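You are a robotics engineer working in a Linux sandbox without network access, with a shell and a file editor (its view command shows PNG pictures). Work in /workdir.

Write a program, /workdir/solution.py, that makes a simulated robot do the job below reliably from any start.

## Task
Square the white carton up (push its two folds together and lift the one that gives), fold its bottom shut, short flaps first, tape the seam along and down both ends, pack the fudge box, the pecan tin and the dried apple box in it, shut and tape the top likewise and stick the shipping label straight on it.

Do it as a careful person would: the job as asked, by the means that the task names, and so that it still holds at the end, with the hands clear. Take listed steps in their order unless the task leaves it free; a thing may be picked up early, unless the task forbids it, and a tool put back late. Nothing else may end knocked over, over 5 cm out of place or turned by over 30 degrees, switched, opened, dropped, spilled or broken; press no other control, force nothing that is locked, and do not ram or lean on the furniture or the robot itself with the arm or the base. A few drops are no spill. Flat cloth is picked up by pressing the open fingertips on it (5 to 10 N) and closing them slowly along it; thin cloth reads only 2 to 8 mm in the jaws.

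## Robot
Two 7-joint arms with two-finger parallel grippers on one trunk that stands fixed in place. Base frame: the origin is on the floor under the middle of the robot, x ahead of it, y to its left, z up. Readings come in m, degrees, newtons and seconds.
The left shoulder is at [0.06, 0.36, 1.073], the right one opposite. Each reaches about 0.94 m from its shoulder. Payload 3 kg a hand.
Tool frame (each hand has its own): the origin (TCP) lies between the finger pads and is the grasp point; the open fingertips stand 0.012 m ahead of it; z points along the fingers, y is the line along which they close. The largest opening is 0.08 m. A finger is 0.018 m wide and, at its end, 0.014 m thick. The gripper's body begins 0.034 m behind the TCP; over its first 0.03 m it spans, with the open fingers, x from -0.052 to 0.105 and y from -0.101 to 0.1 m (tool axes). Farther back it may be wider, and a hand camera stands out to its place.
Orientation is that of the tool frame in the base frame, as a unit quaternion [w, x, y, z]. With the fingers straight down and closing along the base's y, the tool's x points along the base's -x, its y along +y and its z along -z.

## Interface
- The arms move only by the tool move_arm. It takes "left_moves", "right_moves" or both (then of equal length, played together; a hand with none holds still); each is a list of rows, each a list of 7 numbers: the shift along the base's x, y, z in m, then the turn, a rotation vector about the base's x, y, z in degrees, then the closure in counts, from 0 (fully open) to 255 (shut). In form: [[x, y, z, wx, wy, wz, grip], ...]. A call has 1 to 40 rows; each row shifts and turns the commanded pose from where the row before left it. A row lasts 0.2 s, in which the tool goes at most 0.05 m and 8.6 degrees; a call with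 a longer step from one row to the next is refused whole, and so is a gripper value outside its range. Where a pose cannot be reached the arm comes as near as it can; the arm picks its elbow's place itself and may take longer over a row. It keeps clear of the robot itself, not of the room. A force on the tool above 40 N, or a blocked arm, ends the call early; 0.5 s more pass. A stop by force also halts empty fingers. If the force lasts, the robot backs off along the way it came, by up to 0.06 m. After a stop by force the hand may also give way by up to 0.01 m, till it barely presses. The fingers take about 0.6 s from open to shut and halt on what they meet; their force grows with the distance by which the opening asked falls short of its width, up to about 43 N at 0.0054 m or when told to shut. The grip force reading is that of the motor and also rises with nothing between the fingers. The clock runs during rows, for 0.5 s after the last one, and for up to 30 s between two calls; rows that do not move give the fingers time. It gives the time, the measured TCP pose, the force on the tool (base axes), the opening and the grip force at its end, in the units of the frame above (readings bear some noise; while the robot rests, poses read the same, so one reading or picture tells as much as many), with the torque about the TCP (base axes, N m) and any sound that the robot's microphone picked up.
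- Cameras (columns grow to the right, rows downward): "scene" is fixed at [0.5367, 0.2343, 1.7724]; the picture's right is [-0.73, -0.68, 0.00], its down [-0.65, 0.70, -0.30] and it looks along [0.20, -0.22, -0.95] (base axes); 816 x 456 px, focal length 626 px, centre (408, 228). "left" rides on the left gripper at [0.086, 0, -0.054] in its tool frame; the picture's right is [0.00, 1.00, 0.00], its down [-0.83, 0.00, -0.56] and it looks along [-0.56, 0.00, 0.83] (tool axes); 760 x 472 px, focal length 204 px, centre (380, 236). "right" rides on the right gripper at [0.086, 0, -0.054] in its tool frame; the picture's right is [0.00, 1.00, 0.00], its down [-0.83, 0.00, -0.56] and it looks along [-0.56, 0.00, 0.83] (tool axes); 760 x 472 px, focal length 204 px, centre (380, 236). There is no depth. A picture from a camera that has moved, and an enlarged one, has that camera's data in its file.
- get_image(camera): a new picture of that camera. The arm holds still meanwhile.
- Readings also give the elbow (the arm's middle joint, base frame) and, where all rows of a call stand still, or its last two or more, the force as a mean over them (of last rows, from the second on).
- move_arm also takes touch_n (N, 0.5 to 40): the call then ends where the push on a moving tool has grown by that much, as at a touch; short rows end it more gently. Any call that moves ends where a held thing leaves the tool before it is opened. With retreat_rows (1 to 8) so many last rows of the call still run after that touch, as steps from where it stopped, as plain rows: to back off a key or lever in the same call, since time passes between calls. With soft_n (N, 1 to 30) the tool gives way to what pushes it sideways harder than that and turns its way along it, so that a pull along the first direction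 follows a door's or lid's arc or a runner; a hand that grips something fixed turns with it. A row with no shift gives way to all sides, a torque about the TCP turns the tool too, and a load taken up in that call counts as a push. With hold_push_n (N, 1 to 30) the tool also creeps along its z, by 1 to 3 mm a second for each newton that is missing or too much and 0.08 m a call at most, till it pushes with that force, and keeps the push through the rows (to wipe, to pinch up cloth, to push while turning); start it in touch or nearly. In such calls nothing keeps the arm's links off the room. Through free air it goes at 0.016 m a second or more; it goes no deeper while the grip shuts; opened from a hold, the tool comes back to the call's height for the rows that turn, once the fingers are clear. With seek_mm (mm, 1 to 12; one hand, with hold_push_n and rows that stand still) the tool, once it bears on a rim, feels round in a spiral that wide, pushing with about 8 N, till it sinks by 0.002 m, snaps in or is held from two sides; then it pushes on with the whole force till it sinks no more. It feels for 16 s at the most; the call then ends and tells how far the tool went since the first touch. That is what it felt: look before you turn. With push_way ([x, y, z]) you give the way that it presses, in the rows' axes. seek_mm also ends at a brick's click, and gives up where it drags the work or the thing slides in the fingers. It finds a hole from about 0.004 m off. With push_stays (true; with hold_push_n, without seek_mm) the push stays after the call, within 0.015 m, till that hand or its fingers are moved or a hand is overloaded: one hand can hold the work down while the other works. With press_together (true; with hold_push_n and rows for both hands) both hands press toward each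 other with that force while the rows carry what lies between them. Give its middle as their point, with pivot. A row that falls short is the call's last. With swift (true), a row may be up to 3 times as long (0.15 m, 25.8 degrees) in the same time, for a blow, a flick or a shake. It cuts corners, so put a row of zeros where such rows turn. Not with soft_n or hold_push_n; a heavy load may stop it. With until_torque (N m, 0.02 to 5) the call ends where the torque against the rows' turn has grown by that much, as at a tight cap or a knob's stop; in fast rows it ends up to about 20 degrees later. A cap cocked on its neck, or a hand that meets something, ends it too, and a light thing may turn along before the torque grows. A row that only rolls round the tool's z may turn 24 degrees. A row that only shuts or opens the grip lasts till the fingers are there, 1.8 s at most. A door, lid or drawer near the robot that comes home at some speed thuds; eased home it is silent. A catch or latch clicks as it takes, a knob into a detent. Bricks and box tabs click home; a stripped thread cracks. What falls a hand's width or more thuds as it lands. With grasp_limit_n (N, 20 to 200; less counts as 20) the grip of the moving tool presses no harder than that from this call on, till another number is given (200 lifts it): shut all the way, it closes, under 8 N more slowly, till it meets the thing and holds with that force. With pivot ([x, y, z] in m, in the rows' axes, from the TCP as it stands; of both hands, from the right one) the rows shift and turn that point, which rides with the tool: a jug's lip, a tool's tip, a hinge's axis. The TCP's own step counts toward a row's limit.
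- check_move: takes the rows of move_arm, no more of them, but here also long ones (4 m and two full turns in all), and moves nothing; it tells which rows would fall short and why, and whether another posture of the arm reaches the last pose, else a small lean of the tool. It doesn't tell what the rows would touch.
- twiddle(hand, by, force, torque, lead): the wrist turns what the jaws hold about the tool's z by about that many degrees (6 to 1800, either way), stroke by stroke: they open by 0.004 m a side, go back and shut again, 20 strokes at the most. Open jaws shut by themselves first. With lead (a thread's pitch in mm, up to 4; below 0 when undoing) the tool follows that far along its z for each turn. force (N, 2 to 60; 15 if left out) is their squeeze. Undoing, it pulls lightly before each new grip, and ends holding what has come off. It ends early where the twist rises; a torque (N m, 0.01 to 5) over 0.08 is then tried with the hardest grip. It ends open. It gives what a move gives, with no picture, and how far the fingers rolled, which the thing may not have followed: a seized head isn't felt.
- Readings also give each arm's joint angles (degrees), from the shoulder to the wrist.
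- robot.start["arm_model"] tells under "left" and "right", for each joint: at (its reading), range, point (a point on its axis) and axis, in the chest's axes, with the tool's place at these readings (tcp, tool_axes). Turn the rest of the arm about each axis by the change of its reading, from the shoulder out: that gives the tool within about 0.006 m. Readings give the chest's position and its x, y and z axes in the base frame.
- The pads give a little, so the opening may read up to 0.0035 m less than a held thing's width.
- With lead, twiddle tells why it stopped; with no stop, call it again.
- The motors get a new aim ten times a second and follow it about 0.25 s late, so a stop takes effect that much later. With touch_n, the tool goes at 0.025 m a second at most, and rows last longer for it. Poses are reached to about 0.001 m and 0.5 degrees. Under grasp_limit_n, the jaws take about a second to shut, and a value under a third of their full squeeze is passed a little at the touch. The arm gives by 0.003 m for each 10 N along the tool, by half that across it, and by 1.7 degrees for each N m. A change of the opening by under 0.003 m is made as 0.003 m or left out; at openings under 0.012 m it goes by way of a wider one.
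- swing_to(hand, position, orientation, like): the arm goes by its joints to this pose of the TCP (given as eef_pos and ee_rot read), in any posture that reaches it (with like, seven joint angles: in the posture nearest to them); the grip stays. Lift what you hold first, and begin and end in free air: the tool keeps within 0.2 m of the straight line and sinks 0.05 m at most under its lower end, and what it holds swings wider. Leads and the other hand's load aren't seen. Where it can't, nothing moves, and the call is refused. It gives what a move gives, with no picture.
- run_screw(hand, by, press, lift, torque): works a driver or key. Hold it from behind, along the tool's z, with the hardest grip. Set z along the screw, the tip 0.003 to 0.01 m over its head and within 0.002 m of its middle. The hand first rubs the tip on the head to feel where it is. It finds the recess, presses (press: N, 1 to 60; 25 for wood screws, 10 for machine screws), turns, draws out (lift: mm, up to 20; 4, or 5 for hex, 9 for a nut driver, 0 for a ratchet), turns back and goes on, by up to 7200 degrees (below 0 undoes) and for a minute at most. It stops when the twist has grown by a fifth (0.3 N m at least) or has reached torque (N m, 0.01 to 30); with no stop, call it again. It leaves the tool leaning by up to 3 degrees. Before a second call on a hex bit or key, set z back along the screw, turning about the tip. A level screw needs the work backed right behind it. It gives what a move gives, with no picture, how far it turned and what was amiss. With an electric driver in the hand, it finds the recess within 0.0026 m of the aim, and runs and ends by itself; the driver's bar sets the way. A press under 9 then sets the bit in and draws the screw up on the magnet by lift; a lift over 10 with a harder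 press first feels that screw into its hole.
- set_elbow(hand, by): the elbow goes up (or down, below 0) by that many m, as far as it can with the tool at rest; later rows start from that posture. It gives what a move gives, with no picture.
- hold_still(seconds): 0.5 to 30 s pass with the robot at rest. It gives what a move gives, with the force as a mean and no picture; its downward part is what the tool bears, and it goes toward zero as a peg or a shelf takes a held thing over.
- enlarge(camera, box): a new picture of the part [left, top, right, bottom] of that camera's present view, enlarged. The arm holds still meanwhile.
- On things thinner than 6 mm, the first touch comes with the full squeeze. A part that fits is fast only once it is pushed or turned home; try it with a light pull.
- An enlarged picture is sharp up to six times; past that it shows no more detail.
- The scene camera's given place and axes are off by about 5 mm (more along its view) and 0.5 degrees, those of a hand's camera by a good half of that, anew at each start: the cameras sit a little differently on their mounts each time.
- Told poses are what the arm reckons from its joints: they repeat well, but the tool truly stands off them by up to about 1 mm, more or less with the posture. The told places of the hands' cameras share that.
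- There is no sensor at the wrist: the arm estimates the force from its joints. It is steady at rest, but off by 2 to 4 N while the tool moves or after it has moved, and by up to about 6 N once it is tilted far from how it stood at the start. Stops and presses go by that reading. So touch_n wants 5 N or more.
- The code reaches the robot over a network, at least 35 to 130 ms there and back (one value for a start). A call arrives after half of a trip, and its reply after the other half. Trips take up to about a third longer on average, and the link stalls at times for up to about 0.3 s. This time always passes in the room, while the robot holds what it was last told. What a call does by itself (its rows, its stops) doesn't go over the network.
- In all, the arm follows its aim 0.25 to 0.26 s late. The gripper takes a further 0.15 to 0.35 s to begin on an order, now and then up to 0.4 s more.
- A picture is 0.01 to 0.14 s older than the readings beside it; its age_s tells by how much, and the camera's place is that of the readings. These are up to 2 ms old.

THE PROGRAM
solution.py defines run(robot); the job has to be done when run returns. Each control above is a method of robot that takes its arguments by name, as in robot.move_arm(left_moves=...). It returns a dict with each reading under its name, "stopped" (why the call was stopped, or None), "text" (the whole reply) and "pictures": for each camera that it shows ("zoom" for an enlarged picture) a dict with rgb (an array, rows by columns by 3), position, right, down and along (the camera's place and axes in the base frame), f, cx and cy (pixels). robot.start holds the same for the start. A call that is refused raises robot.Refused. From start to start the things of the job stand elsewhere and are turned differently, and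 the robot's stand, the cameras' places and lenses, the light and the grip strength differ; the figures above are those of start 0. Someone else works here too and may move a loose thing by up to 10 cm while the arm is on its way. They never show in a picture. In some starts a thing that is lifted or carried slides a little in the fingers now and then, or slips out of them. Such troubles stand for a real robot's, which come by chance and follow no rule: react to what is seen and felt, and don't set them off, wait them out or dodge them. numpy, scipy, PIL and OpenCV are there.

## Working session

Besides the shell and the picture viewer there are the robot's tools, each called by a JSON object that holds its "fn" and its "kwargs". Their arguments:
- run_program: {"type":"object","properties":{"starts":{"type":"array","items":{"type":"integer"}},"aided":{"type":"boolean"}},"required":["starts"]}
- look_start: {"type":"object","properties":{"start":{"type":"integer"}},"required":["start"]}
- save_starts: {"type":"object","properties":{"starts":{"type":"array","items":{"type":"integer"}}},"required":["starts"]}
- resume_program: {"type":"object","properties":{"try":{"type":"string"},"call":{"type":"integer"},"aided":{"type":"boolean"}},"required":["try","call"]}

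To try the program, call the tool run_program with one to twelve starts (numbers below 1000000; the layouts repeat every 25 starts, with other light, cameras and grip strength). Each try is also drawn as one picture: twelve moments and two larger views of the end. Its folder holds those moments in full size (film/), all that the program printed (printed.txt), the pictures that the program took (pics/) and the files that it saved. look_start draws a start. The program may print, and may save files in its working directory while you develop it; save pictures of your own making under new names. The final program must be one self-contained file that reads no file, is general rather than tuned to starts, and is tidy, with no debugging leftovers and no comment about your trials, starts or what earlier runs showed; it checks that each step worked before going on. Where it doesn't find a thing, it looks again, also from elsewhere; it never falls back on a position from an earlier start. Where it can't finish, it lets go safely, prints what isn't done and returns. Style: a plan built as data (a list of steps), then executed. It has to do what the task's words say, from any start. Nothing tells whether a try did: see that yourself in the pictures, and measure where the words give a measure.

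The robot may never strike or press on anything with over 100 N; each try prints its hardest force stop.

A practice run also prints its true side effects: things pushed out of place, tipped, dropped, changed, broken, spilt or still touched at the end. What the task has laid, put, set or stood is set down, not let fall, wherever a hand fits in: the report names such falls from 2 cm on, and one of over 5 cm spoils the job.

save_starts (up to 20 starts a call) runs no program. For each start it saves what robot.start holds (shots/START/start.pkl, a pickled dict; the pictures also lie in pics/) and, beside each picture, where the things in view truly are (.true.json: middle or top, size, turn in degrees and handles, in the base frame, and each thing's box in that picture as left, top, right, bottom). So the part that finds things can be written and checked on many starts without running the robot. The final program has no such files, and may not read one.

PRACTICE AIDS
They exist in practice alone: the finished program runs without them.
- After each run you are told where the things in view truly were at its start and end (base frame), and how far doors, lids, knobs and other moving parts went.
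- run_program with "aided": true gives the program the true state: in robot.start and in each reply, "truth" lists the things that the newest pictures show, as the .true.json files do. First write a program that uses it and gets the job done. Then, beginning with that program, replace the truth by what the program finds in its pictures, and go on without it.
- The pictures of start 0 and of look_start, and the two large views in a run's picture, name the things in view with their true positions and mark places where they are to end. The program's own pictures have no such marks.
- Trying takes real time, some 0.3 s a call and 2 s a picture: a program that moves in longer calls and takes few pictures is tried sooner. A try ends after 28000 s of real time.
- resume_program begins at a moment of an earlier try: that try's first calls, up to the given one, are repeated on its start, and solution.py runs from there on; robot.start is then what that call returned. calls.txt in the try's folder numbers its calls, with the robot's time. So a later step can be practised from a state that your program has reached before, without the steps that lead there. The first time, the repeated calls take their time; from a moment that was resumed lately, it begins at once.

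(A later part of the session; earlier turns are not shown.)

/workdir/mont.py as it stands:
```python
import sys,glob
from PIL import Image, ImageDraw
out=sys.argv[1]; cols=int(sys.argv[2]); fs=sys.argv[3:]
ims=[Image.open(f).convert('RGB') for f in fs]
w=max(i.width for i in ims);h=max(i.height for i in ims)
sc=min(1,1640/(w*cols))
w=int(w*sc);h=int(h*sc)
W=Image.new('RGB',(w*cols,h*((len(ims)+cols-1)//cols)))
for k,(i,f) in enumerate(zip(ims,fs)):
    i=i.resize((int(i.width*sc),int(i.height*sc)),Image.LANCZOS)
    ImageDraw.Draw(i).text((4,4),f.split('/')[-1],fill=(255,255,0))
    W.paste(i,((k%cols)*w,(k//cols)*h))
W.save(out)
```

```bash
cd /workdir && ./tr.sh 79_190 474 504 200 | grep -v "go_home\|let_go" | cut -c1-200; ./tr.sh 79_195 296 331 200 | grep -v "go_home\|let_go"| cut -c1-200; ls runs/079_start190/pics | tail -30 | tr '\n' ' '; ls runs/079_start195/pics | tail -30 | tr '\n' ' '; grep -n "GUN\|HANDLE" src/b_see.py src/c_poses.py | cut -c1-190
```

```text
474 893s travel<approach |l p[796 495 144] w79.4 F[1 4 4] q[0 42 -16 91 55 40 92] |r p[659 74 119] w29.7 F[0 -1 19] q[1 50 38 97 64 22 60] 
##     see 475 tape gun [-1 -2 -1]  
476 898s approach<tape_half |l p[786 501 67] w59.5 F[1 4 2] q[-2 50 -14 89 62 36 84] |r p[659 74 119] w29.7 F[0 -1 20] q[1 50 38 97 64 22 60] 
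478 900s take<tape_half |l p[796 494 35] w59.5 F[-1 3 6] q[-2 55 -12 85 63 35 84] |r p[659 73 119] w29.7 F[0 -1 20] q[1 50 38 97 64 22 60] 
479 901s take<tape_half |l p[795 494 34] w22.0 F[-3 4 8] q[-2 54 -12 85 63 34 84] |r p[659 74 119] w29.7 F[0 -1 20] q[1 50 38 97 64 22 60] 
480 902s take<tape_half |l p[795 494 54] w22.0 F[2 3 -3] q[-2 52 -13 86 62 36 85] |r p[659 74 119] w29.7 F[0 -1 20] q[1 50 38 97 64 22 60] 
481 906s carry<roll_tape |l p[823 524 139] w0.0 F[2 6 3] q[-24 52 5 78 67 54 -7] 
##    ! 481 906s carry<roll_tape |l p[823 524 139] w0.0 F[2 6 3] q[-24 52 5 78 67 54 -7] stopped in row 12 (left hand): the held thing left the tool; the commanded pose is now the measured one
##    TROUBLE 481 Trouble('a move was stopped (stopped in row 12 (left hand): the held thing left the tool; the commanded pose is now the measured one)')
## Could not tape the other half of the top: a move was stopped (stopped in row 12 (left hand): the held thing left the tool; the commanded pose is now the measured one).
##     carton 492 [ 0.67   0.162 -7.696] [93 90 90 90 90]  err [-1 -1 0 -0 -0 -0 0 0] [0.66 0.01 0.  ] 
493 920s travel<lookouts |l p[666 345 299] w80.1 F[-0 3 2] q[-46 22 42 104 26 69 68] |r p[635 -14 300] w79.8 F[-0 -0 -1] q[-7 19 35 110 38 39 93] 
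496 922s travel<lookouts |l p[661 520 420] w80.1 F[0 4 1] q[-54 23 37 82 18 91 71] |r p[661 -201 419] w79.8 F[1 1 -2] q[-19 8 27 100 32 70 87] 
##     see tape gun [ 0.944  0.697 89.688  0.     0.     0.     0.   ]
##     carton 503 [ 0.67   0.162 -7.696] [93 90 90 90 90]  err [-0 -0 -0 -1 -0 -0 0 0] [0.66 0.01 0.  ] 
## 20 tape the other half of the top @503 944s
##    TROUBLE 503 Trouble("the tape gun can't be got at")
## Could not tape the other half of the top: the tape gun can't be got at.

296 596s roll_tape<tape_half |l p[566 674 193] w22.7 F[-1 10 -0] q[-70 29 21 122 91 73 -68] |r p[588 232 135] w69.8 F[1 -7 1] q[19 55 36 86 55 19 73] 
297 600s roll_tape<tape_half |l p[567 552 321] w22.7 F[-1 4 -1] q[-58 -11 30 142 103 42 -93] |r p[587 234 150] w69.8 F[1 -2 1] q[19 53 36 87 55 20 74] 
298 601s roll_tape<tape_half |l p[565 597 321] w22.7 F[0 2 -2] q[-60 -6 26 138 99 44 -94] |r p[588 213 150] w69.8 F[1 0 1] q[16 51 37 90 57 20 72] 
299 603s roll_tape<tape_half |l p[563 660 327] w22.7 F[-1 2 -3] q[-63 0 22 131 90 51 -86] |r p[588 208 235] w69.8 F[0 -1 0] q[15 41 36 94 55 24 80] 
300 606s carry<set_down |l p[643 736 193] w0.0 F[-0 3 2] q[-53 29 18 107 63 33 8] 
##    ! 300 606s carry<set_down |l p[643 736 193] w0.0 F[-0 3 2] q[-53 29 18 107 63 33 8] stopped in row 11 (left hand): the held thing left the tool; the commanded pose is now the measured one
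##    TROUBLE 300 Trouble('a move was stopped (stopped in row 11 (left hand): the held thing left the tool; the commanded pose is now the measured one)')
## Could not tape the other half of the bottom: a move was stopped (stopped in row 11 (left hand): the held thing left the tool; the commanded pose is now the measured one).
##     carton 310 [0.58  0.362 3.08 ] [87 90 90 90 90]  err [1 2 1 0 -3 -0 0 0] [0.74 0.01 0.  ] 
311 617s travel<lookouts |l p[585 546 300] w80.0 F[0 2 2] q[-44 15 15 106 31 82 50] |r p[585 185 300] w80.0 F[1 -0 1] q[21 30 26 94 31 35 109] 
314 620s travel<lookouts |l p[660 520 420] w80.0 F[1 1 -1] q[-38 20 16 82 26 92 66] |r p[660 -200 420] w80.0 F[1 0 -1] q[-6 8 13 100 34 71 85] 
##     see tape gun False
317 644s travel<lookouts |l p[710 441 420] w80.0 F[0 0 -2] q[-33 24 21 77 25 88 74] |r p[710 -279 420] w80.0 F[1 0 0] q[-10 17 10 87 32 79 82] 
##     see tape gun False
320 674s travel<lookouts |l p[612 620 470] w80.0 F[-1 2 -2] q[-46 23 14 69 24 106 62] |r p[611 -102 469] w80.0 F[1 0 1] q[-0 1 17 102 34 69 96] 
321 676s travel<lookouts |l p[610 621 470] w80.0 F[0 0 -1] q[-46 23 14 69 24 106 61] |r p[610 -100 470] w80.0 F[2 -1 1] q[-0 1 17 102 34 69 96] 
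322 676s travel<lookouts |l p[609 620 470] w80.0 F[-1 1 -2] q[-46 22 14 70 24 106 61] |r p[610 -100 471] w80.0 F[1 -0 1] q[-0 1 17 102 34 69 96] 
##     see tape gun False
325 710s travel<lookouts |l p[509 769 420] w80.0 F[-0 0 -1] q[-57 28 10 66 19 111 45] |r p[510 -450 420] w80.0 F[1 0 -0] q[-17 -11 -7 120 30 87 61] 
##     see tape gun [  0.937   0.699 -86.25    0.      0.      0.      1.   ]
##     carton 330 [0.58  0.362 3.08 ] [87 90 90 90 90]  err [0 2 0 0 -2 0 0 0] [0.76 0.01 0.  ] 
## 8 tape the other half of the bottom @330 743s
##    TROUBLE 330 Trouble("the tape gun can't be got at")
## Could not tape the other half of the bottom: the tape gun can't be got at.

544_right.json 544_right.png 546_left.json 546_left.png 547_right.json 547_right.png 549_left.json 549_left.png 550_right.json 550_right.png 554_left.json 554_left.png 555_right.json 555_right.png 560_left.json 560_left.png 561_right.json 561_right.png 567_left.json 567_left.png 568_right.json 568_right.png 573_left.json 573_left.png 574_right.json 574_right.png 579_left.json 579_left.png 580_right.json 580_right.png 363_right.json 363_right.png 367_left.json 367_left.png 368_right.json 368_right.png 371_left.json 371_left.png 372_right.json 372_right.png 374_left.json 374_left.png 375_right.json 375_right.png 381_left.json 381_left.png 382_right.json 382_right.png 387_left.json 387_left.png 388_right.json 388_right.png 393_left.json 393_left.png 394_right.json 394_right.png 399_left.json 399_left.png 400_right.json 400_right.png src/b_see.py:21:CARTON, FUDGE, TIN, APPLE, GUN, FEEDER = "carton", "fudge box", "pecan tin", "dried apple box", "tape gun", "label feeder"
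src/b_see.py:23:LOOSE = (*GOODS, GUN)
src/b_see.py:26:HANDLE = block((-0.183, -0.056), (-0.0366, -0.0146), (0.012, 0.046))
src/b_see.py:28:GUN_BODY = [HANDLE, drum(0.006, 0, 0.053, (0, 0.058)), drum(*ROLLER[:2], 0.012, (0, 0.058))]
src/b_see.py:36:GUN_RESTS = [(0, 0), (180, -4), (90, -7), (-90, -20), (-90, 49)]
src/b_see.py:40:    GUN: Kind([([HANDLE, drum(0.006, 0, 0.036, [0.058])], votes([BLUE], [WHITE, SLATE, DARK, *TAPE])),
src/b_see.py:41:               ([*GUN_BODY, TAPE_SPAN], votes([BLUE, *TAPE], [WHITE, SLATE, DARK]))],
src/b_see.py:42:              GUN_BODY, [(rot(Y, pitch) @ rot(X, roll), 360) for roll, pitch in GUN_RESTS]),
src/b_see.py:456:        if name == GUN:
src/c_poses.py:15:GUN_GRASP = Pose(vec(-0.084, -0.0256, 0.035), reaching(30), 0.06)
src/c_poses.py:16:UNDER_GUN = vec(0, 0.23, 0)
src/c_poses.py:30:    roll, pitch = GUN_RESTS[gun.stance]
src/c_poses.py:33:    return [Pose(GUN_GRASP.p * (1, cos(roll), 1) + offset * X, rot(X, dip) @ rot(Z, turn) @ reaching(tilt), GUN_GRASP.w).turned(rot(Y, pitch))
src/c_poses.py:39:    if thing.name == GUN:
src/c_poses.py:151:    return GUN_GRASP.jaws(0).moved(-ROLLER).turned(axes).moved(vec(0, y, z))
src/c_poses.py:157:    axes = left.R @ GUN_GRASP.R.T
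src/c_poses.py:158:    end = vec(HANDLE[0, 0] + 0.008, *HANDLE.mean(axis=0)[1:])
src/c_poses.py:159:    return left, Pose(left.p + axes @ (end - GUN_GRASP.p), axes @ rot(X, roll) @ reaching(90), 0)
```

```bash
cd /workdir && ls runs/079_start190/pics | grep png | tail -24 | tr '\n' ' '; cat pic.py; python3 mont.py v/a.png 2 runs/079_start190/pics/543_left.png runs/079_start190/pics/546_left.png runs/079_start195/pics/362_left.png runs/079_start195/pics/367_left.png
```

```text
497_right.png 507_left.png 508_right.png 517_left.png 518_right.png 523_left.png 526_left.png 528_left.png 543_left.png 544_right.png 546_left.png 547_right.png 549_left.png 550_right.png 554_left.png 555_right.png 560_left.png 561_right.png 567_left.png 568_right.png 573_left.png 574_right.png 579_left.png 580_right.png import sys,pickle,zlib,glob,cv2,numpy as np
# pic.py cols box|- run_start:call[:i] ...
cols=int(sys.argv[1]);box=None if sys.argv[2]=='-' else list(map(int,sys.argv[2].split(',')));ims=[]
for a in sys.argv[3:]:
    r,n,*i=a.split(':');r,s=r.split('_')
    raw=pickle.loads(zlib.decompress(open(glob.glob(f'runs/{int(r):03d}_start{s}/see_{int(n):03d}_*')[0],'rb').read()))[2]
    for k in (map(int,i[0]) if i else range(len(raw))):
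        im=cv2.imdecode(raw[k][0]['rgb'],1)[...,::-1]
        if box: im=im[box[1]:box[3],box[0]:box[2]]
        f=min(1500/cols/im.shape[1],3);im=cv2.resize(im,None,fx=f,fy=f,interpolation=cv2.INTER_CUBIC);cv2.putText(im,a,(3,14),0,.5,(0,255,255));ims.append(im)
ims+=[ims[0]*0]*(-len(ims)%cols)
cv2.imwrite('v/a.png',np.vstack([np.hstack(ims[i:i+cols]) for i in range(0,len(ims),cols)]))
```

```bash
cd /workdir && cat src/b_see.py
```

```text
# ---------------------------------------------------------------- the things

WHITE, RED, PURPLE, BLUE, GREEN, YELLOW, ORANGE, SLATE, DARK, HIDDEN = range(10)
TAPE = (YELLOW, ORANGE)
TABLE_HUE = (0.6, -0.12)
# A colour's hue is (log red/green, log blue/green).
HUES = [(WHITE, (0.02, -0.05)), (RED, TABLE_HUE), (PURPLE, (0.47, 0.6)), (BLUE, (-0.3, 0.4)), (GREEN, (-0.5, -0.5)),
        (YELLOW, (0.3, -1.1)), (YELLOW, (0.15, -0.75)), (ORANGE, (0.5, -0.75)), (SLATE, (-0.11, 0.15))]


def votes(pro, neutral=()):
    """For each colour, how it speaks for a thing being at a pixel."""
    table = -np.ones(HIDDEN + 1, np.float32)
    table[[HIDDEN, *neutral]] = 0
    table[list(pro)] = 1
    return table


CARTON, FUDGE, TIN, APPLE, GUN, FEEDER = "carton", "fudge box", "pecan tin", "dried apple box", "tape gun", "label feeder"
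GOODS = {FUDGE: (0.1, 0.052, 0.036), TIN: (0.056, 0.056, 0.062), APPLE: (0.085, 0.05, 0.04)}
LOOSE = (*GOODS, GUN)
BODY = {name: [block((-0.5, 0.5), (-0.5, 0.5), (0, 1)) * size] for name, size in GOODS.items()}
# The gun's frame has its origin under the roll's hub and x along the handle; the feeder's is that of its label.
HANDLE = block((-0.183, -0.056), (-0.0366, -0.0146), (0.012, 0.046))
ROLLER = vec(0.112, -0.0596, 0.029)
GUN_BODY = [HANDLE, drum(0.006, 0, 0.053, (0, 0.058)), drum(*ROLLER[:2], 0.012, (0, 0.058))]
TAPE_SPAN = np.vstack([block([x], [y], (0.005, 0.053)) for x, y in ((0.046, 0.035), (0.121, -0.052))])
LABEL = block((-0.057, 0.057), (-0.038, 0.038), [0.075])
FEEDER_BODY = [block((-0.033, 0.085), (-0.06, 0.06), (0, 0.075)), LABEL]
# A stance is a way in which a thing can rest: how it is tipped over, and the turn after which it looks the same.
FLAT = np.eye(3)
BOX_STANCES = [(FLAT, 180), (rot(X, 90), 180), (rot(X, 90) @ rot(Z, 90), 180)]
# The gun may also lie on its other side, its belly, its back or its nose: so far rolled round its handle, and pitched.
GUN_RESTS = [(0, 0), (180, -4), (90, -7), (-90, -20), (-90, 49)]
# layers: (convex solids, colour votes) to match in pictures; body: blocks to keep clear of.
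Kind = namedtuple("Kind", "layers body stances")
KINDS = {
    GUN: Kind([([HANDLE, drum(0.006, 0, 0.036, [0.058])], votes([BLUE], [WHITE, SLATE, DARK, *TAPE])),
               ([*GUN_BODY, TAPE_SPAN], votes([BLUE, *TAPE], [WHITE, SLATE, DARK]))],
              GUN_BODY, [(rot(Y, pitch) @ rot(X, roll), 360) for roll, pitch in GUN_RESTS]),
    FUDGE: Kind([(BODY[FUDGE], votes([PURPLE], [WHITE, SLATE, DARK]))], BODY[FUDGE], BOX_STANCES),
    TIN: Kind([([drum(0, 0, 0.028, (0, 0.062))], votes([GREEN, YELLOW], [WHITE, DARK, ORANGE]))],
              BODY[TIN], [(FLAT, 1), (rot(X, 90), 180)]),
    APPLE: Kind([(BODY[APPLE], votes([YELLOW], [WHITE, DARK, ORANGE]))], BODY[APPLE], BOX_STANCES),
    FEEDER: Kind([(FEEDER_BODY, votes([SLATE, DARK], [WHITE, BLUE])), ([LABEL], 2 * votes([WHITE]))], FEEDER_BODY, [(FLAT, 360)]),
}


class Placed:
    """What has a place on the table as its first three fields."""

    @property
    def place(self):
        return Place(*self[:3])

    def at(self, place, **changes):
        return self._replace(**place._asdict(), **changes)


class Thing(Placed, namedtuple("Thing", "x y yaw lift roll pitch stance name")):
    """A loose thing: its place, how far it is raised and tilted by what it rests on, and the number of its stance."""

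    @classmethod
    def flat(cls, name, place):
        return cls(*place, 0, 0, 0, 0, name)

    @property
    def period(self):
        return KINDS[self.name].stances[self.stance][1]

    @property
    def size(self):
        kind = KINDS[self.name]
        return np.ptp(np.vstack(kind.body) @ kind.stances[self.stance][0].T, axis=0)

    @property
    def askew(self):
        return bool(self.roll or self.pitch)

    def resting(self, place):
        return self.at(place, lift=0, roll=0, pitch=0)

    def turned_to(self, yaw):
        """The same thing, told by another of the turns in which it looks alike."""
        roll, pitch, _ = rot(Z, self.yaw - yaw) @ (self.roll, self.pitch, 0)
        return self._replace(yaw=yaw, roll=roll, pitch=pitch)

    def pose(self, pose):
        """A pose that is given for the thing at rest at the origin, where the thing is now."""
        middle = Z * self.size[2] / 2
        return self.place.pose(pose.moved(-middle).turned(rot(X, self.roll) @ rot(Y, self.pitch)).moved(middle + self.lift * Z))

    def tipped(self, pose):
        """A pose that is given for the thing lying flat at the origin, as it is when the thing rests there in its stance."""
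        kind = KINDS[self.name]
        R, body = kind.stances[self.stance][0], np.vstack(kind.body)
        middle = Z * body[:, 2].max() / 2
        return pose.moved(-middle).turned(R).moved(-Z * ((body - middle) @ R[2]).min())

    def solids(self, parts=None):
        frame = self.pose(self.tipped(Pose(0 * Z, FLAT, 0)))
        return [part @ frame.R.T + frame.p for part in parts or KINDS[self.name].body]

    def roof(self):
        """Points all over the thing's top."""
        spans = [np.transpose([part.min(axis=0), part.max(axis=0)]) for part in self.at(BASE).solids()]
        return self.place.point(np.vstack([lattice((xs, ys, (top, top)), 0.012) for xs, ys, (_, top) in spans]))


LENGTH, WIDTH, FLAP, BOARD = 0.22, 0.15, 0.075, 0.0035
END, SIDE = LENGTH / 2 + BOARD, WIDTH / 2 + BOARD
ON_FLAPS, ON_BOTTOM, FLOOR = 0.176, 0.1035, 0.005
# The outline of a finger as its hand's camera sees it, in tool axes from the pad's face.
FINGER_OUTLINE = np.array([(-PAD, 0, -0.0056), (-PAD, 0.009, -0.0056), (PAD, 0.009, -0.0056), (PAD, 0.009, 0.0089), (PAD, 0, 0.0089),
                           (PAD, FINGER, 0.0089), (PAD, FINGER, -0.0056), (PAD, 0.0265, -0.0236)])
PANEL = block((-1, 1), (0, 1), (0, 1))
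EDGES = np.array([((u, v, 0.7), X) for v in (0, 1) for u in sweep(-0.875, 0.875, 0.125)]
                 + [((u, v, 0.7), Y) for u in (-1, 1) for v in sweep(0.125, 0.875, 0.125)])
# An edge that two panels share counts once.
OWN_EDGES = np.array([[(index % 4 < 2 or abs(u) < 1) and (index < 4 or v > 0) for u, v, _ in EDGES[:, 0]] for index in range(8)])
# Changes to try in fitting: shifts, a turn, turns that leave one end wall where it is, the shear, and each flap.
CARTON_STEPS = np.insert(np.diag((0.005, 0.005, 1.5, 3, 5, 5, 5, 5)), [3], [(side * 0.006, 0, 3, -3, 0, 0, 0, 0) for side in HANDS], 0)
DOUBT = vec(0, 0, 1.5, 1.5, 0.45, 0.45, 0.45, 0.45)
CARD_VOTES = votes([WHITE, ORANGE], [DARK, SLATE, PURPLE, GREEN, YELLOW, BLUE])


class Carton(Placed, namedtuple("Carton", "x y yaw shear near far left right rim lying")):
    """The carton: its place, the angle of its corners, how far each flap at its mouth is folded in,
    the height of their hinges when it stands, and whether it lies with its mouth toward -x."""

    @property
    def spread(self):
        """Whether it stands with its flaps bent out, ready for packing."""
        return not self.lying and max(self.left, self.right) < -20

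    def holds(self, thing):
        return self.rim == ON_BOTTOM and (abs(self.place.local((thing.x, thing.y, 0))) < (SIDE, END, 1)).all()

    def panels(self):
        """For the four walls and then their flaps: the middle of the foot, and the half width, height and thickness."""
        across = vec(sin(self.shear), -cos(self.shear), 0) * WIDTH / 2
        along, outward = Y * LENGTH / 2, vec(cos(self.shear), sin(self.shear), 0)
        walls, flaps = [], []
        for middle, half, normal, angle, drop in (
                (-across, along, -X, self.near, 0), (across, along, X, self.far, 0),
                (along, across, outward, self.left, 0.004), (-along, across, -outward, self.right, 0.004)):
            up, face = Z * cos(angle) - normal * sin(angle), normal * cos(angle) + Z * sin(angle)
            walls.append((middle, half, self.rim * Z, BOARD * normal))
            flaps.append((middle + (self.rim - drop) * Z, 0.98 * half, FLAP * up, BOARD * face))
        panels = np.array(walls + flaps)
        if self.lying:
            panels = panels @ rot(Y, 90)
            panels[:, 0] += (self.rim + FLAP) / 2, 0, across[0] + BOARD
        return self.place.point(panels[:, 0]), panels[:, 1:] @ rot(Z, self.yaw).T

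    def solids(self, hollow=False):
        feet, sizes = self.panels()
        corners = feet[:, None] + PANEL @ sizes
        return list(corners) if hollow else [np.vstack(corners[:4]), *corners[4:]]

    def edges(self, eye):
        """Points on the panels' edges that show from the eye, and each edge's direction there."""
        feet, sizes = self.panels()
        points, ways = (feet[:, None] + EDGES[:, 0] @ sizes)[OWN_EDGES], (EDGES[:, 1] @ sizes)[OWN_EDGES]
        start, end = ((p - feet[:, None]) @ np.linalg.inv(sizes) - (0, 0.5, 0.5) for p in (eye, points))
        part = start[..., 2:] / (start - end + 1e-9)[..., 2:]
        crossed = (abs(start + part * (end - start)) < (1, 0.5, 1)) & (0 < part) & (part < 0.99)
        shown = ~crossed.all(axis=2).any(axis=0)
        return points[shown], ways[shown]


# ---------------------------------------------------------------- seeing

class View:
    """A picture, sorted into colours."""

    def __init__(self, picture, hidden):
        rgb = cv2.GaussianBlur(picture["rgb"].astype(np.float32), (0, 0), 0.7) + 4
        self.rgb = cv2.resize(rgb, None, fx=2, fy=2)
        self.eye = np.array(picture["position"]) - TABLE_TOP
        self.axes = np.array([picture["right"], picture["down"], picture["along"]], float)
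        self.focal, self.centre = 2 * picture["f"], 2 * vec(picture["cx"], picture["cy"]) - 0.5
        self.hidden = self.cover(hidden, 10)
        self.hidden[int(self.centre[1] + 0.74 * self.focal):] = True
        shade = cv2.GaussianBlur(np.log(self.rgb[..., 1]), (0, 0), 1.2)
        self.slopes = np.dstack([*np.gradient(shade), ~self.hidden])
        self.colours = None

    def hues(self):
        return np.log(self.rgb[..., ::2] / self.rgb[..., 1:2])

    def table_light(self):
        """The colour cast and the brightness that the red table top shows."""
        seen = ~self.hidden[::4, ::4]
        hues, bright = self.hues()[::4, ::4][seen], self.rgb[::4, ::4, 0][seen]
        reddish = abs(hues[:, 1] - TABLE_HUE[1]) < 0.35
        table = reddish & (hues[:, 0] > np.percentile(hues[reddish, 0], 95) - 0.2)
        return np.median(hues[table], axis=0) - TABLE_HUE, np.median(bright[table])

    def sort_colours(self, cast, brightness):
        ticks = (np.arange(128) - 63.5) / 32
        gaps = [np.add.outer((ticks - red) ** 2, (ticks - blue) ** 2) for _, (red, blue) in HUES]
        nearest = np.array([colour for colour, _ in HUES], np.uint8)[np.argmin(gaps, axis=0)]
        index = np.clip((self.hues() - np.float32(cast)) * 32 + 64, 0, 127).astype(np.uint8)
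        self.colours = nearest[index[..., 0], index[..., 1]]
        self.colours[(self.colours == WHITE) & (self.rgb[..., 1] < 0.55 * brightness)] = DARK
        self.colours[(self.colours == SLATE) & (self.rgb[..., 1] > 0.9 * brightness)] = WHITE
        self.colours[self.hidden] = HIDDEN

    def project(self, points):
        seen = (points - self.eye) @ self.axes.T
        return self.centre + self.focal * seen[..., :2] / np.maximum(seen[..., 2:], 0.02)

    def draw(self, mask, solids, corner=(0, 0)):
        for points in solids:
            outline = cv2.convexHull(np.rint((self.project(points) - corner) * 16).astype(np.int32))
            cv2.fillConvexPoly(mask, outline, 1, shift=4)
        return mask

    def cover(self, solids, margin=0):
        """The pixels that the solids cover."""
        ahead = [points for points in solids if ((points - self.eye) @ self.axes[2]).max() > 0.02]
        mask = self.draw(np.zeros(self.rgb.shape[:2], np.uint8), ahead)
        return cv2.dilate(mask, np.ones((2 * margin + 1,) * 2)) > 0

    def sample(self, image, points, outside=0):
        """The image's values where a grid of points shows."""
        return cv2.remap(image, self.project(points).astype(np.float32), None, cv2.INTER_NEAREST,
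                         borderMode=cv2.BORDER_CONSTANT, borderValue=outside)

    def shows(self, colours, points):
        """For each point, whether the picture has one of the colours there."""
        return np.isin(self.sample(self.colours, points[None], HIDDEN)[0], colours)

    def contrast(self, points, ways, robot=False):
        """How well the picture bears out edges that run these ways through the points."""
        run = self.project(points + 0.01 * ways) - self.project(points)
        down, right, seen = self.sample(self.slopes, points[None])[0].T
        slope = abs(right * run[:, 1] - down * run[:, 0]) / (np.linalg.norm(run, axis=1) + 1e-9)
        return (slope / (slope + (0.1 if robot else 0.012)) - 0.45) @ np.maximum(seen, robot)

    def mount_error(self, pose):
        """How far a hand's camera sits off its stated place, in tool axes, going by where the open fingers show."""
        corners = FINGER_OUTLINE + pose.w / 2 * Y
        marks = np.array([(start + part * way, way) * vec(1, side, 1) for start, way in zip(corners, np.diff(corners, axis=0))
                          for part in sweep(0.15, 0.85, 0.14) for side in (1, -1)]) @ pose.R.T

        def score(error):
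            return self.contrast(marks[:, 0] + pose.p - pose.R @ error, marks[:, 1], robot=True) - 2e4 * error @ error

        return climb(score, max(block(*[sweep(-0.009, 0.009, 0.0015)] * 3), key=score), 0.001 * np.eye(3), 4)[0]

    def lies_over(self, region):
        """For each pixel, whether its ray meets the table's plane in the region."""
        size = self.rgb.shape[1::-1]
        columns, rows = np.meshgrid(*(np.arange(0.5, count, 2) for count in size))
        rays = np.dstack([columns - self.centre[0], rows - self.centre[1], np.full_like(rows, self.focal)]) @ self.axes
        inside = cells(region, self.eye + rays * (self.eye[2] / np.maximum(-rays[..., 2:], 1)))
        return cv2.resize(inside.astype(np.uint8), size, interpolation=cv2.INTER_NEAREST) > 0


class Evidence:
    """The votes of the pixels of one picture around some solids."""

    def __init__(self, view, ballot, solids, margin):
        points = np.vstack(solids)
        self.view, self.pixel = view, max((points.mean(0) - view.eye) @ view.axes[2], 0.05) / view.focal
        pixels, size = view.project(points), np.array(ballot.shape[::-1])
        self.corner = np.clip(pixels.min(0) - margin / self.pixel, 0, size - 2).astype(int)
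        end = np.clip(pixels.max(0) + margin / self.pixel, self.corner + 2, size).astype(int)
        self.ballot = ballot[self.corner[1]:end[1], self.corner[0]:end[0]]
        self.soft = cv2.GaussianBlur(self.ballot, (0, 0), 2)

    def mask(self, solids):
        return self.view.draw(np.zeros(self.soft.shape, np.uint8), solids, self.corner)

    def score(self, solids):
        """The area that speaks for the solids less that against them, in square centimetres."""
        mask = self.mask(solids)
        return cv2.mean(self.soft, mask)[0] * cv2.countNonZero(mask) * (100 * self.pixel) ** 2

    def tally(self, solids):
        """Pixel counts: for and against inside the outline, all inside, and for and against just outside."""
        mask = self.mask(solids)
        rim, band = (cv2.dilate(mask, np.ones((2 * int(width / self.pixel) + 1,) * 2)) for width in (0.003, 0.012))
        inside, outside = self.ballot[mask > 0], self.ballot[band > rim]
        return vec((inside > 0).sum(), (inside < 0).sum(), inside.size, (outside > 0).sum(), (outside < 0).sum() + 0.2 * outside.size)


# Shares of the pixels: for a thing and against it inside its outline, and for it just outside.
Match = namedtuple("Match", "pro contra spill")


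def match(evidence, solids):
    """How well the solids fit, going by those pictures that show something of their place."""
    tallies = [item.tally(solids) for item in evidence]
    pro, contra, inside, spill, clean = sum([tally for tally in tallies if tally[0] + tally[1] > 0.1 * tally[2]] or tallies)
    return Match(pro / (inside + 1), contra / (inside + 1), spill / (spill + clean + 1))


def climb(score, start, steps, levels):
    """Pattern search for the values with the highest score, by steps that halve from level to level."""
    best, steps = np.array(start, float), np.vstack([steps, -steps])
    top = score(best)
    for level in range(levels):
        for _ in range(10):
            before = best
            for change in steps / 2 ** level:
                if change.any() and (value := score(best + change)) > top:
                    best, top = best + change, value
            if best is before:
                break
            if (value := score(2 * best - before)) > top:
                best, top = 2 * best - before, value
    return best, top


def fit_thing(guess, layers, fallen):
    """The score and the state of the thing near the guess that best fits the evidence for its layers."""
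    def score(values):
        thing = Thing(*values, *guess[6:])
        area = sum(item.score(parts) for solids, items in layers for parts in [thing.solids(solids)] for item in items)
        sunk = max(0, -min(part[:, 2].min() for part in thing.solids())) if fallen else 0
        return area - abs(area) * (0.03 * bool(guess.stance) + abs(values[3:]) @ (0.5, 0.001, 0.001) + 5 * sunk)

    steps = np.diag((0.02, 0.02, 14 * (guess.period > 1), 0.02, 14, 14))
    ends = [climb(score, guess._replace(yaw=guess.yaw + turn)[:6], steps[:3], 2) for turn in range(0, guess.period, 30)]
    start = max(ends, key=lambda end: end[1])[0]
    steps[:2, :2] = steps[:2, :2] @ rot(Z, -start[2])[:2, :2]
    if fallen:
        rays = [item.view.eye - (*start[:2], 0) for item in layers[0][1]]
        steps = np.vstack([steps] + [0.02 * vec(x / z, y / z, 0, 1, 0, 0) for x, y, z in rays])
    values, top = climb(score, start, steps if fallen else steps[:3] / 4, 5)
    return top, Thing(*values, *guess[6:])._replace(yaw=wrap(values[2], guess.period))


CELL = 0.005
GRID = np.dstack(np.meshgrid(np.arange(0.2, 1.35, CELL), np.arange(-0.95, 1.15, CELL), 0.0, indexing="ij"))


def cells(chart, points):
    """The values of a chart of the table under the points."""
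    index = np.clip(np.rint((points[..., :2] - GRID[0, 0, :2]) / CELL), 0, np.array(chart.shape) - 1).astype(int)
    return chart[index[..., 0], index[..., 1]]


def footprint(points):
    corners = np.rint((points[:, 1::-1] - GRID[0, 0, 1::-1]) / CELL * 16).astype(np.int32)
    return cv2.fillConvexPoly(np.zeros(GRID.shape[:2], np.uint8), cv2.convexHull(corners), 1, shift=4) > 0


def depth(region):
    """How far each cell lies inside the region."""
    return cv2.distanceTransform(region.astype(np.uint8), cv2.DIST_L2, 5) * CELL


def patches(region, width, area):
    """The parts of a region that are at least so wide and so large, with their holes filled."""
    opened = cv2.morphologyEx(region.astype(np.uint8), cv2.MORPH_OPEN, np.ones((round(width / CELL),) * 2))
    outlines = cv2.findContours(opened, cv2.RETR_EXTERNAL, cv2.CHAIN_APPROX_SIMPLE)[-2]
    return cv2.drawContours(0 * opened, [part for part in outlines if cv2.contourArea(part) * CELL ** 2 > area], -1, 1, cv2.FILLED) > 0


class Scene:
    """What is known of the table and the things on it."""

    def __init__(self, rig):
        self.rig, self.light, self.mount_errors = rig, {}, {hand: [] for hand in HANDS}
        self.things, self.carton = {}, None
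        self.table = self.clutter = np.zeros(GRID.shape[:2], bool)

    def look(self, *hands):
        views = []
        for hand in hands:
            view, pose, errors = View(self.rig.picture(hand), self.rig.solids(hand)), self.rig.pose(hand), self.mount_errors[hand]
            if hand not in self.light:
                self.light[hand] = view.table_light()
            if len(errors) < 5 and pose.w > 0.075:
                errors.append(view.mount_error(pose))
            view.eye += pose.R @ np.median(errors, axis=0)
            view.sort_colours(*self.light[hand])
            views.append(view)
        return views

    def contents(self):
        return [name for name in GOODS if self.carton.holds(self.things[name])]

    def bodies(self, but=()):
        parts = [part for name, thing in self.things.items() if name not in but for part in thing.solids()]
        return parts + (self.carton.solids(self.carton.spread) if self.carton and CARTON not in but else [])

    def heights(self, but=(), margin=0.01):
        """A chart of how high things stand on the table."""
        chart = np.minimum(1.6 * depth(self.clutter) + 0.02 * self.clutter, 0.3 * ("clutter" not in but)).astype(np.float32)
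        for points in self.bodies(but):
            chart = np.maximum(chart, footprint(points) * np.float32(points[:, 2].max()))
        return cv2.dilate(chart, cv2.getStructuringElement(cv2.MORPH_ELLIPSE, (2 * round(margin / CELL) + 1,) * 2))

    def heights_of(self, name):
        return self.heights(but=[other for other in (*KINDS, CARTON, "clutter") if other != name])

    def chart_table(self, views):
        red = np.any([view.sample(view.colours, GRID, HIDDEN) == RED for view in views], axis=0)
        top = patches(red, 0.025, 0.01) | self.table
        if not top.any():
            raise Trouble("the table is not in sight")
        self.table = footprint(GRID[top])

    def chart_clutter(self, views):
        """Chart whatever stands on the table besides the things of the job."""
        bare, taken = np.zeros((2, *GRID.shape[:2]), bool)
        known = [np.vstack(thing.solids()) for thing in (self.carton, *self.things.values())]
        for view in views:
            colours = view.sample(np.where(view.cover(known, 8), np.uint8(HIDDEN), view.colours), GRID, HIDDEN)
            bare |= colours == RED
            taken |= (colours != RED) & (colours != HIDDEN)
        self.clutter = patches(taken & ~bare & (depth(self.table) > 0.025), 0.015, 0.0003)

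    def peaks(self, views, ballots, height, size, near):
        """The likeliest spots on the table for a thing of that size."""
        charts = [view.sample(np.maximum(ballot, 0), GRID + height * Z) for view, ballot in zip(views, ballots)]
        chart = cv2.blur((np.max(charts, axis=0) + np.mean(charts, axis=0)) * (self.table & ~self.clutter), (round(size / CELL),) * 2)
        if near:
            chart[np.linalg.norm(GRID[..., :2] - near[:2], axis=2) > 0.15] = 0
        spots, floor = [], 0.2 * chart.max()
        while len(spots) < 4 and chart.max() > floor:
            spots.append(GRID[np.unravel_index(chart.argmax(), chart.shape)][:2])
            chart[np.linalg.norm(GRID[..., :2] - spots[-1], axis=2) < 1.3 * size] = 0
        return spots

    def ballots(self, views, table, name):
        """Each picture's votes on a thing, without those that the other things account for."""
        ballots, carton = [], self.carton
        for view in views:
            ballot, covered = table[view.colours], view.cover(self.bodies([name]), 2)
            telling = np.isin(view.colours, (PURPLE, GREEN, BLUE))
            if name in GOODS:
                yellow = view.cover(self.bodies([name, FUDGE, FEEDER, CARTON]), 2)
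                if carton and not carton.spread:
                    yellow |= view.cover(carton.solids(), 2)
                telling |= ~yellow
            ballots.append(ballot * (~covered | (view.colours == RED) | (telling & (ballot > 0))))
        return ballots

    def seek(self, name, views, lost=False):
        """Find a thing in the pictures and note how it lies; tell whether it was found.

        One that is lost may lie anywhere, in any stance and on anything."""
        kind, last = KINDS[name], None if lost else self.things.get(name)
        ballots = [self.ballots(views, table, name) for _, table in kind.layers]
        outline, lift, found = np.vstack(kind.layers[0][0]), last.lift if last else 0, []
        fallen = lost or bool(last and last.askew)
        spots = self.peaks(views, ballots[0], lift + 0.8 * outline[:, 2].max(), np.ptp(outline[:, 1]), last)
        if name == GUN:
            spots += [last[:2]] if last else self.peaks(views, ballots[1], 0.05, 0.1, None)[:2 * lost]
        for spot in spots:
            around = [Place(*spot, yaw).point(outline + lift * Z) for yaw in range(0, 360, 45)]
            layers = [(solids, [Evidence(view, ballot, around, 0.04) for view, ballot in zip(views, layer)])
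                      for (solids, _), layer in zip(kind.layers, ballots)]
            stances = range(len(kind.stances)) if fallen else [last.stance if last else 0]
            thing = max(fit_thing(Thing(*spot, last.yaw if last else 0, lift, 0, 0, stance, name), layers, fallen) for stance in stances)[1]
            if fallen and not cells(self.heights([name], 0), thing.roof()).any():
                floor = FLOOR * self.carton.holds(thing)
                thing = max(fit_thing(Thing(*thing[:3], floor, 0, 0, stance, name), layers, False) for stance in stances)[1]
            fits = [match(items, thing.solids(solids)) for solids, items in layers]
            if min(fit.pro for fit in fits) > 0.15:
                found.append((np.mean([fit.pro - 2 * fit.contra - 1.5 * fit.spill for fit in fits]), thing))
        quality, thing = max(found, default=(0, None))
        if quality > 0.05:
            self.things[name] = thing
        return quality > 0.05

    def confirms(self, name, views):
        """Whether the pictures bear out that a thing lies as noted."""
        solids, table = KINDS[name].layers[0]
        parts = self.things[name].solids(solids)
        return match([Evidence(view, ballot, parts, 0.02) for view, ballot in zip(views, self.ballots(views, table, name))], parts).contra < 0.2

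    def fit_carton(self, views, guesses, flat=False):
        """The carton near one of the guesses that best fits the pictures, and how well it does."""
        plain = (depth(self.table) > 0.01) & (depth(~self.clutter) > 0.015)
        around = [part for guess in guesses for part in guess.solids()]
        evidence = [Evidence(view, np.where(view.lies_over(plain), ballot, np.minimum(ballot, 0)), around, 0.14)
                    for view, ballot in zip(views, self.ballots(views, CARD_VOTES, CARTON))]
        results = []
        for guess in guesses:
            def outline(values, guess=guess):
                solids = Carton(*values, *guess[8:]).solids()
                return sum(item.score(solids) for item in evidence) - np.sqrt(1 + abs(values - guess[:8])) @ DOUBT

            def score(values, guess=guess, outline=outline):
                carton = Carton(*values, *guess[8:])
                return outline(values) + 0.4 * sum(view.contrast(*carton.edges(view.eye)) for view in views)

            values, top = climb(outline, guess[:8], 8 * CARTON_STEPS[:3], 7 if flat else 4)
            if not flat:
                values = max((climb(score, start, CARTON_STEPS[:6], 2)[0] for start in (values, guess[:8])), key=score)
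                for flap in np.eye(8, dtype=bool)[4:]:
                    values = max([values] + [np.where(flap, angle, values) for angle in range(-70, 106, 5)], key=score)
                values, top = climb(score, values, CARTON_STEPS, 4)
            results.append((top, Carton(*values, *guess[8:])))
        carton = max(results)[1]
        return carton, match(evidence, carton.solids())

    def seek_carton(self, views, guesses):
        """Find the carton near one of the guesses and note how it is, with what is in it; tell whether it was found."""
        carton, fit = self.fit_carton(views, guesses)
        found = fit.pro > 0.08 + 3 * fit.contra
        if found:
            for thing in map(self.things.get, self.contents()):
                self.things[thing.name] = thing.at(carton.place.shifted(*self.carton.place.inverse.shifted(*thing.place)))
            self.carton = carton
        return found

    def seek_lost_carton(self, views):
        spots = self.peaks(views, self.ballots(views, votes([WHITE]), CARTON), 0.07, 0.15, None)
        return any(self.seek_carton(views, [self.carton.at(Place(*spot, self.carton.yaw + turn)) for turn in (-45, 0, 45, 90)])
                   for spot in sorted(spots, key=self.carton.place.distance))

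    def seek_flat_carton(self, views):
        """Find the flat carton, and by the slits between its flaps which way round it lies."""
        found = []
        for spot in self.peaks(views, self.ballots(views, votes([WHITE]), CARTON), 0, 0.22, None):
            guesses = [Carton(*spot, yaw, 2, 0, 0, 0, 0, ON_FLAPS, True) for yaw in (-40, 0, 40)]
            carton, fit = self.fit_carton(views, guesses, flat=True)
            if fit.pro > 0.4 and fit.contra < 0.08 and fit.spill < 0.25:
                found.append((fit.spill + fit.contra - fit.pro, carton))
        if not found:
            return False
        carton = min(found)[1]
        carton = carton._replace(yaw=wrap(carton.yaw, 180))
        slit = {}
        for side in HANDS:
            ys = side * (LENGTH - WIDTH) / 2 + np.arange(-0.015, 0.015, 0.001)
            lines = carton.place.point([[(end * x, y, 0.01) for y in ys] for end in (1, -1) for x in sweep(0.06, 0.115, 0.005)])
            rows = np.vstack([view.sample(view.rgb[..., 1] * ~view.hidden, lines) for view in views])
            rows = rows[rows.min(axis=1) > 0]
            slit[side] = np.median(1 - rows.min(axis=1) / np.median(rows, axis=1)) if len(rows) else 0.15
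        self.carton = carton._replace(yaw=carton.yaw - 180 * (slit[RIGHT] > slit[LEFT]))
        return True
```

View /workdir/v/a.png

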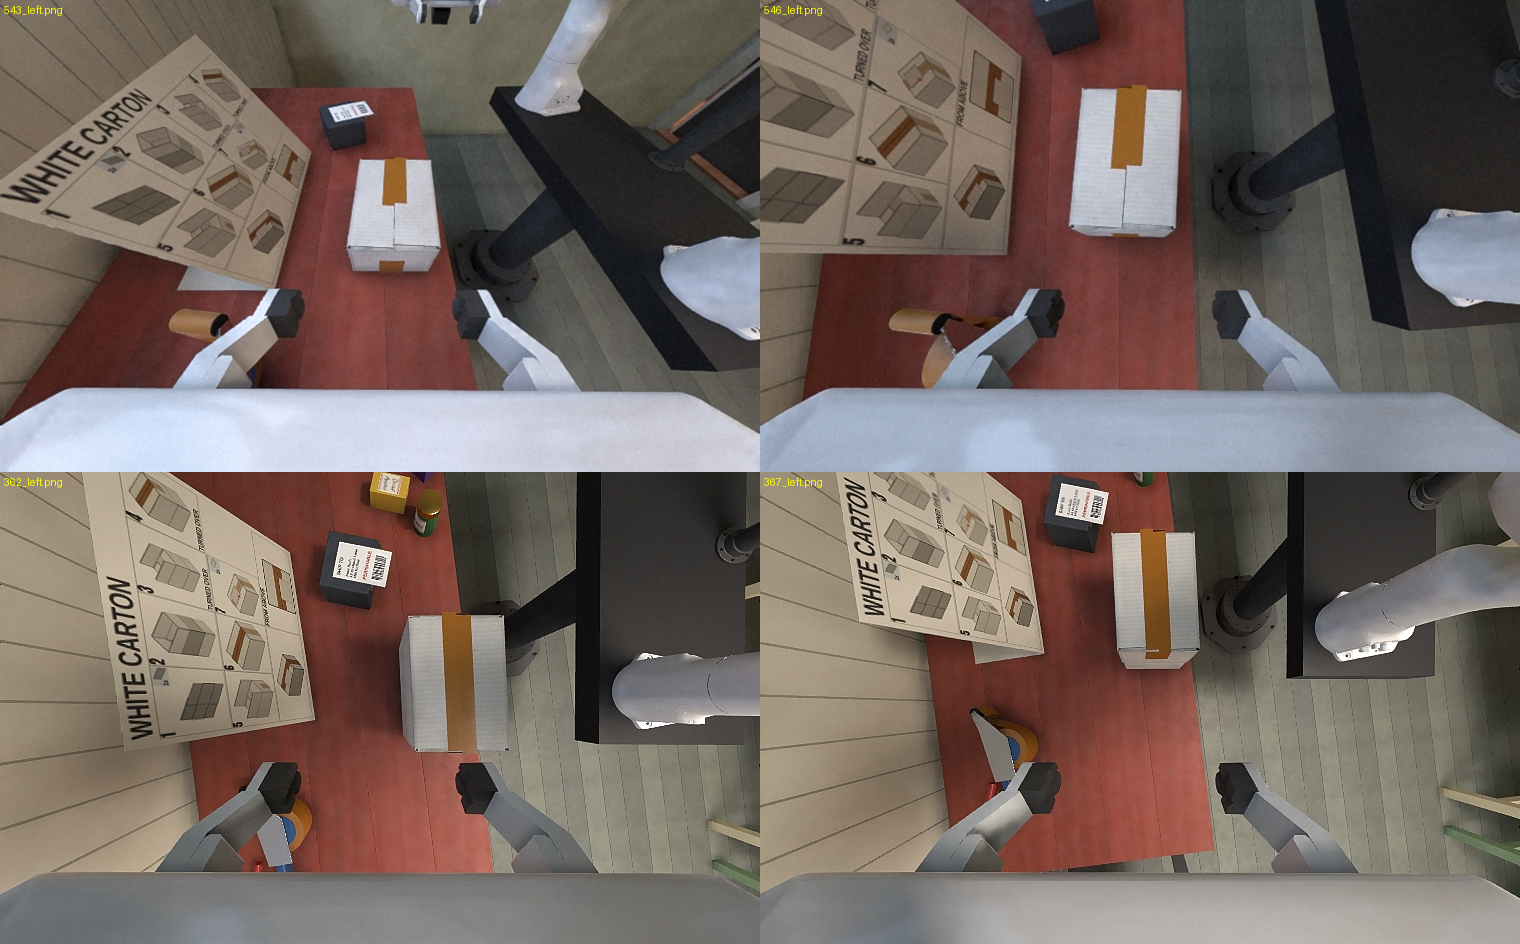

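```bash
cd /workdir && cat dev/spy.py 2>/dev/null | sed -n 1,175p | cut -c1-220; ls dev
```

```text
d_job_old.py
e1.py
e2.py
extra.py
extra_drill.py
extra_drop.py
extra_old.py
final_070.py
hook.py
layouts.pkl
lib.py
replay.py
src_053
src_055
src_061
src_063
src_064
src_066
src_067
src_069
src_071
src_072
src_076
src_078
st.py
sub.py
truth.py
```

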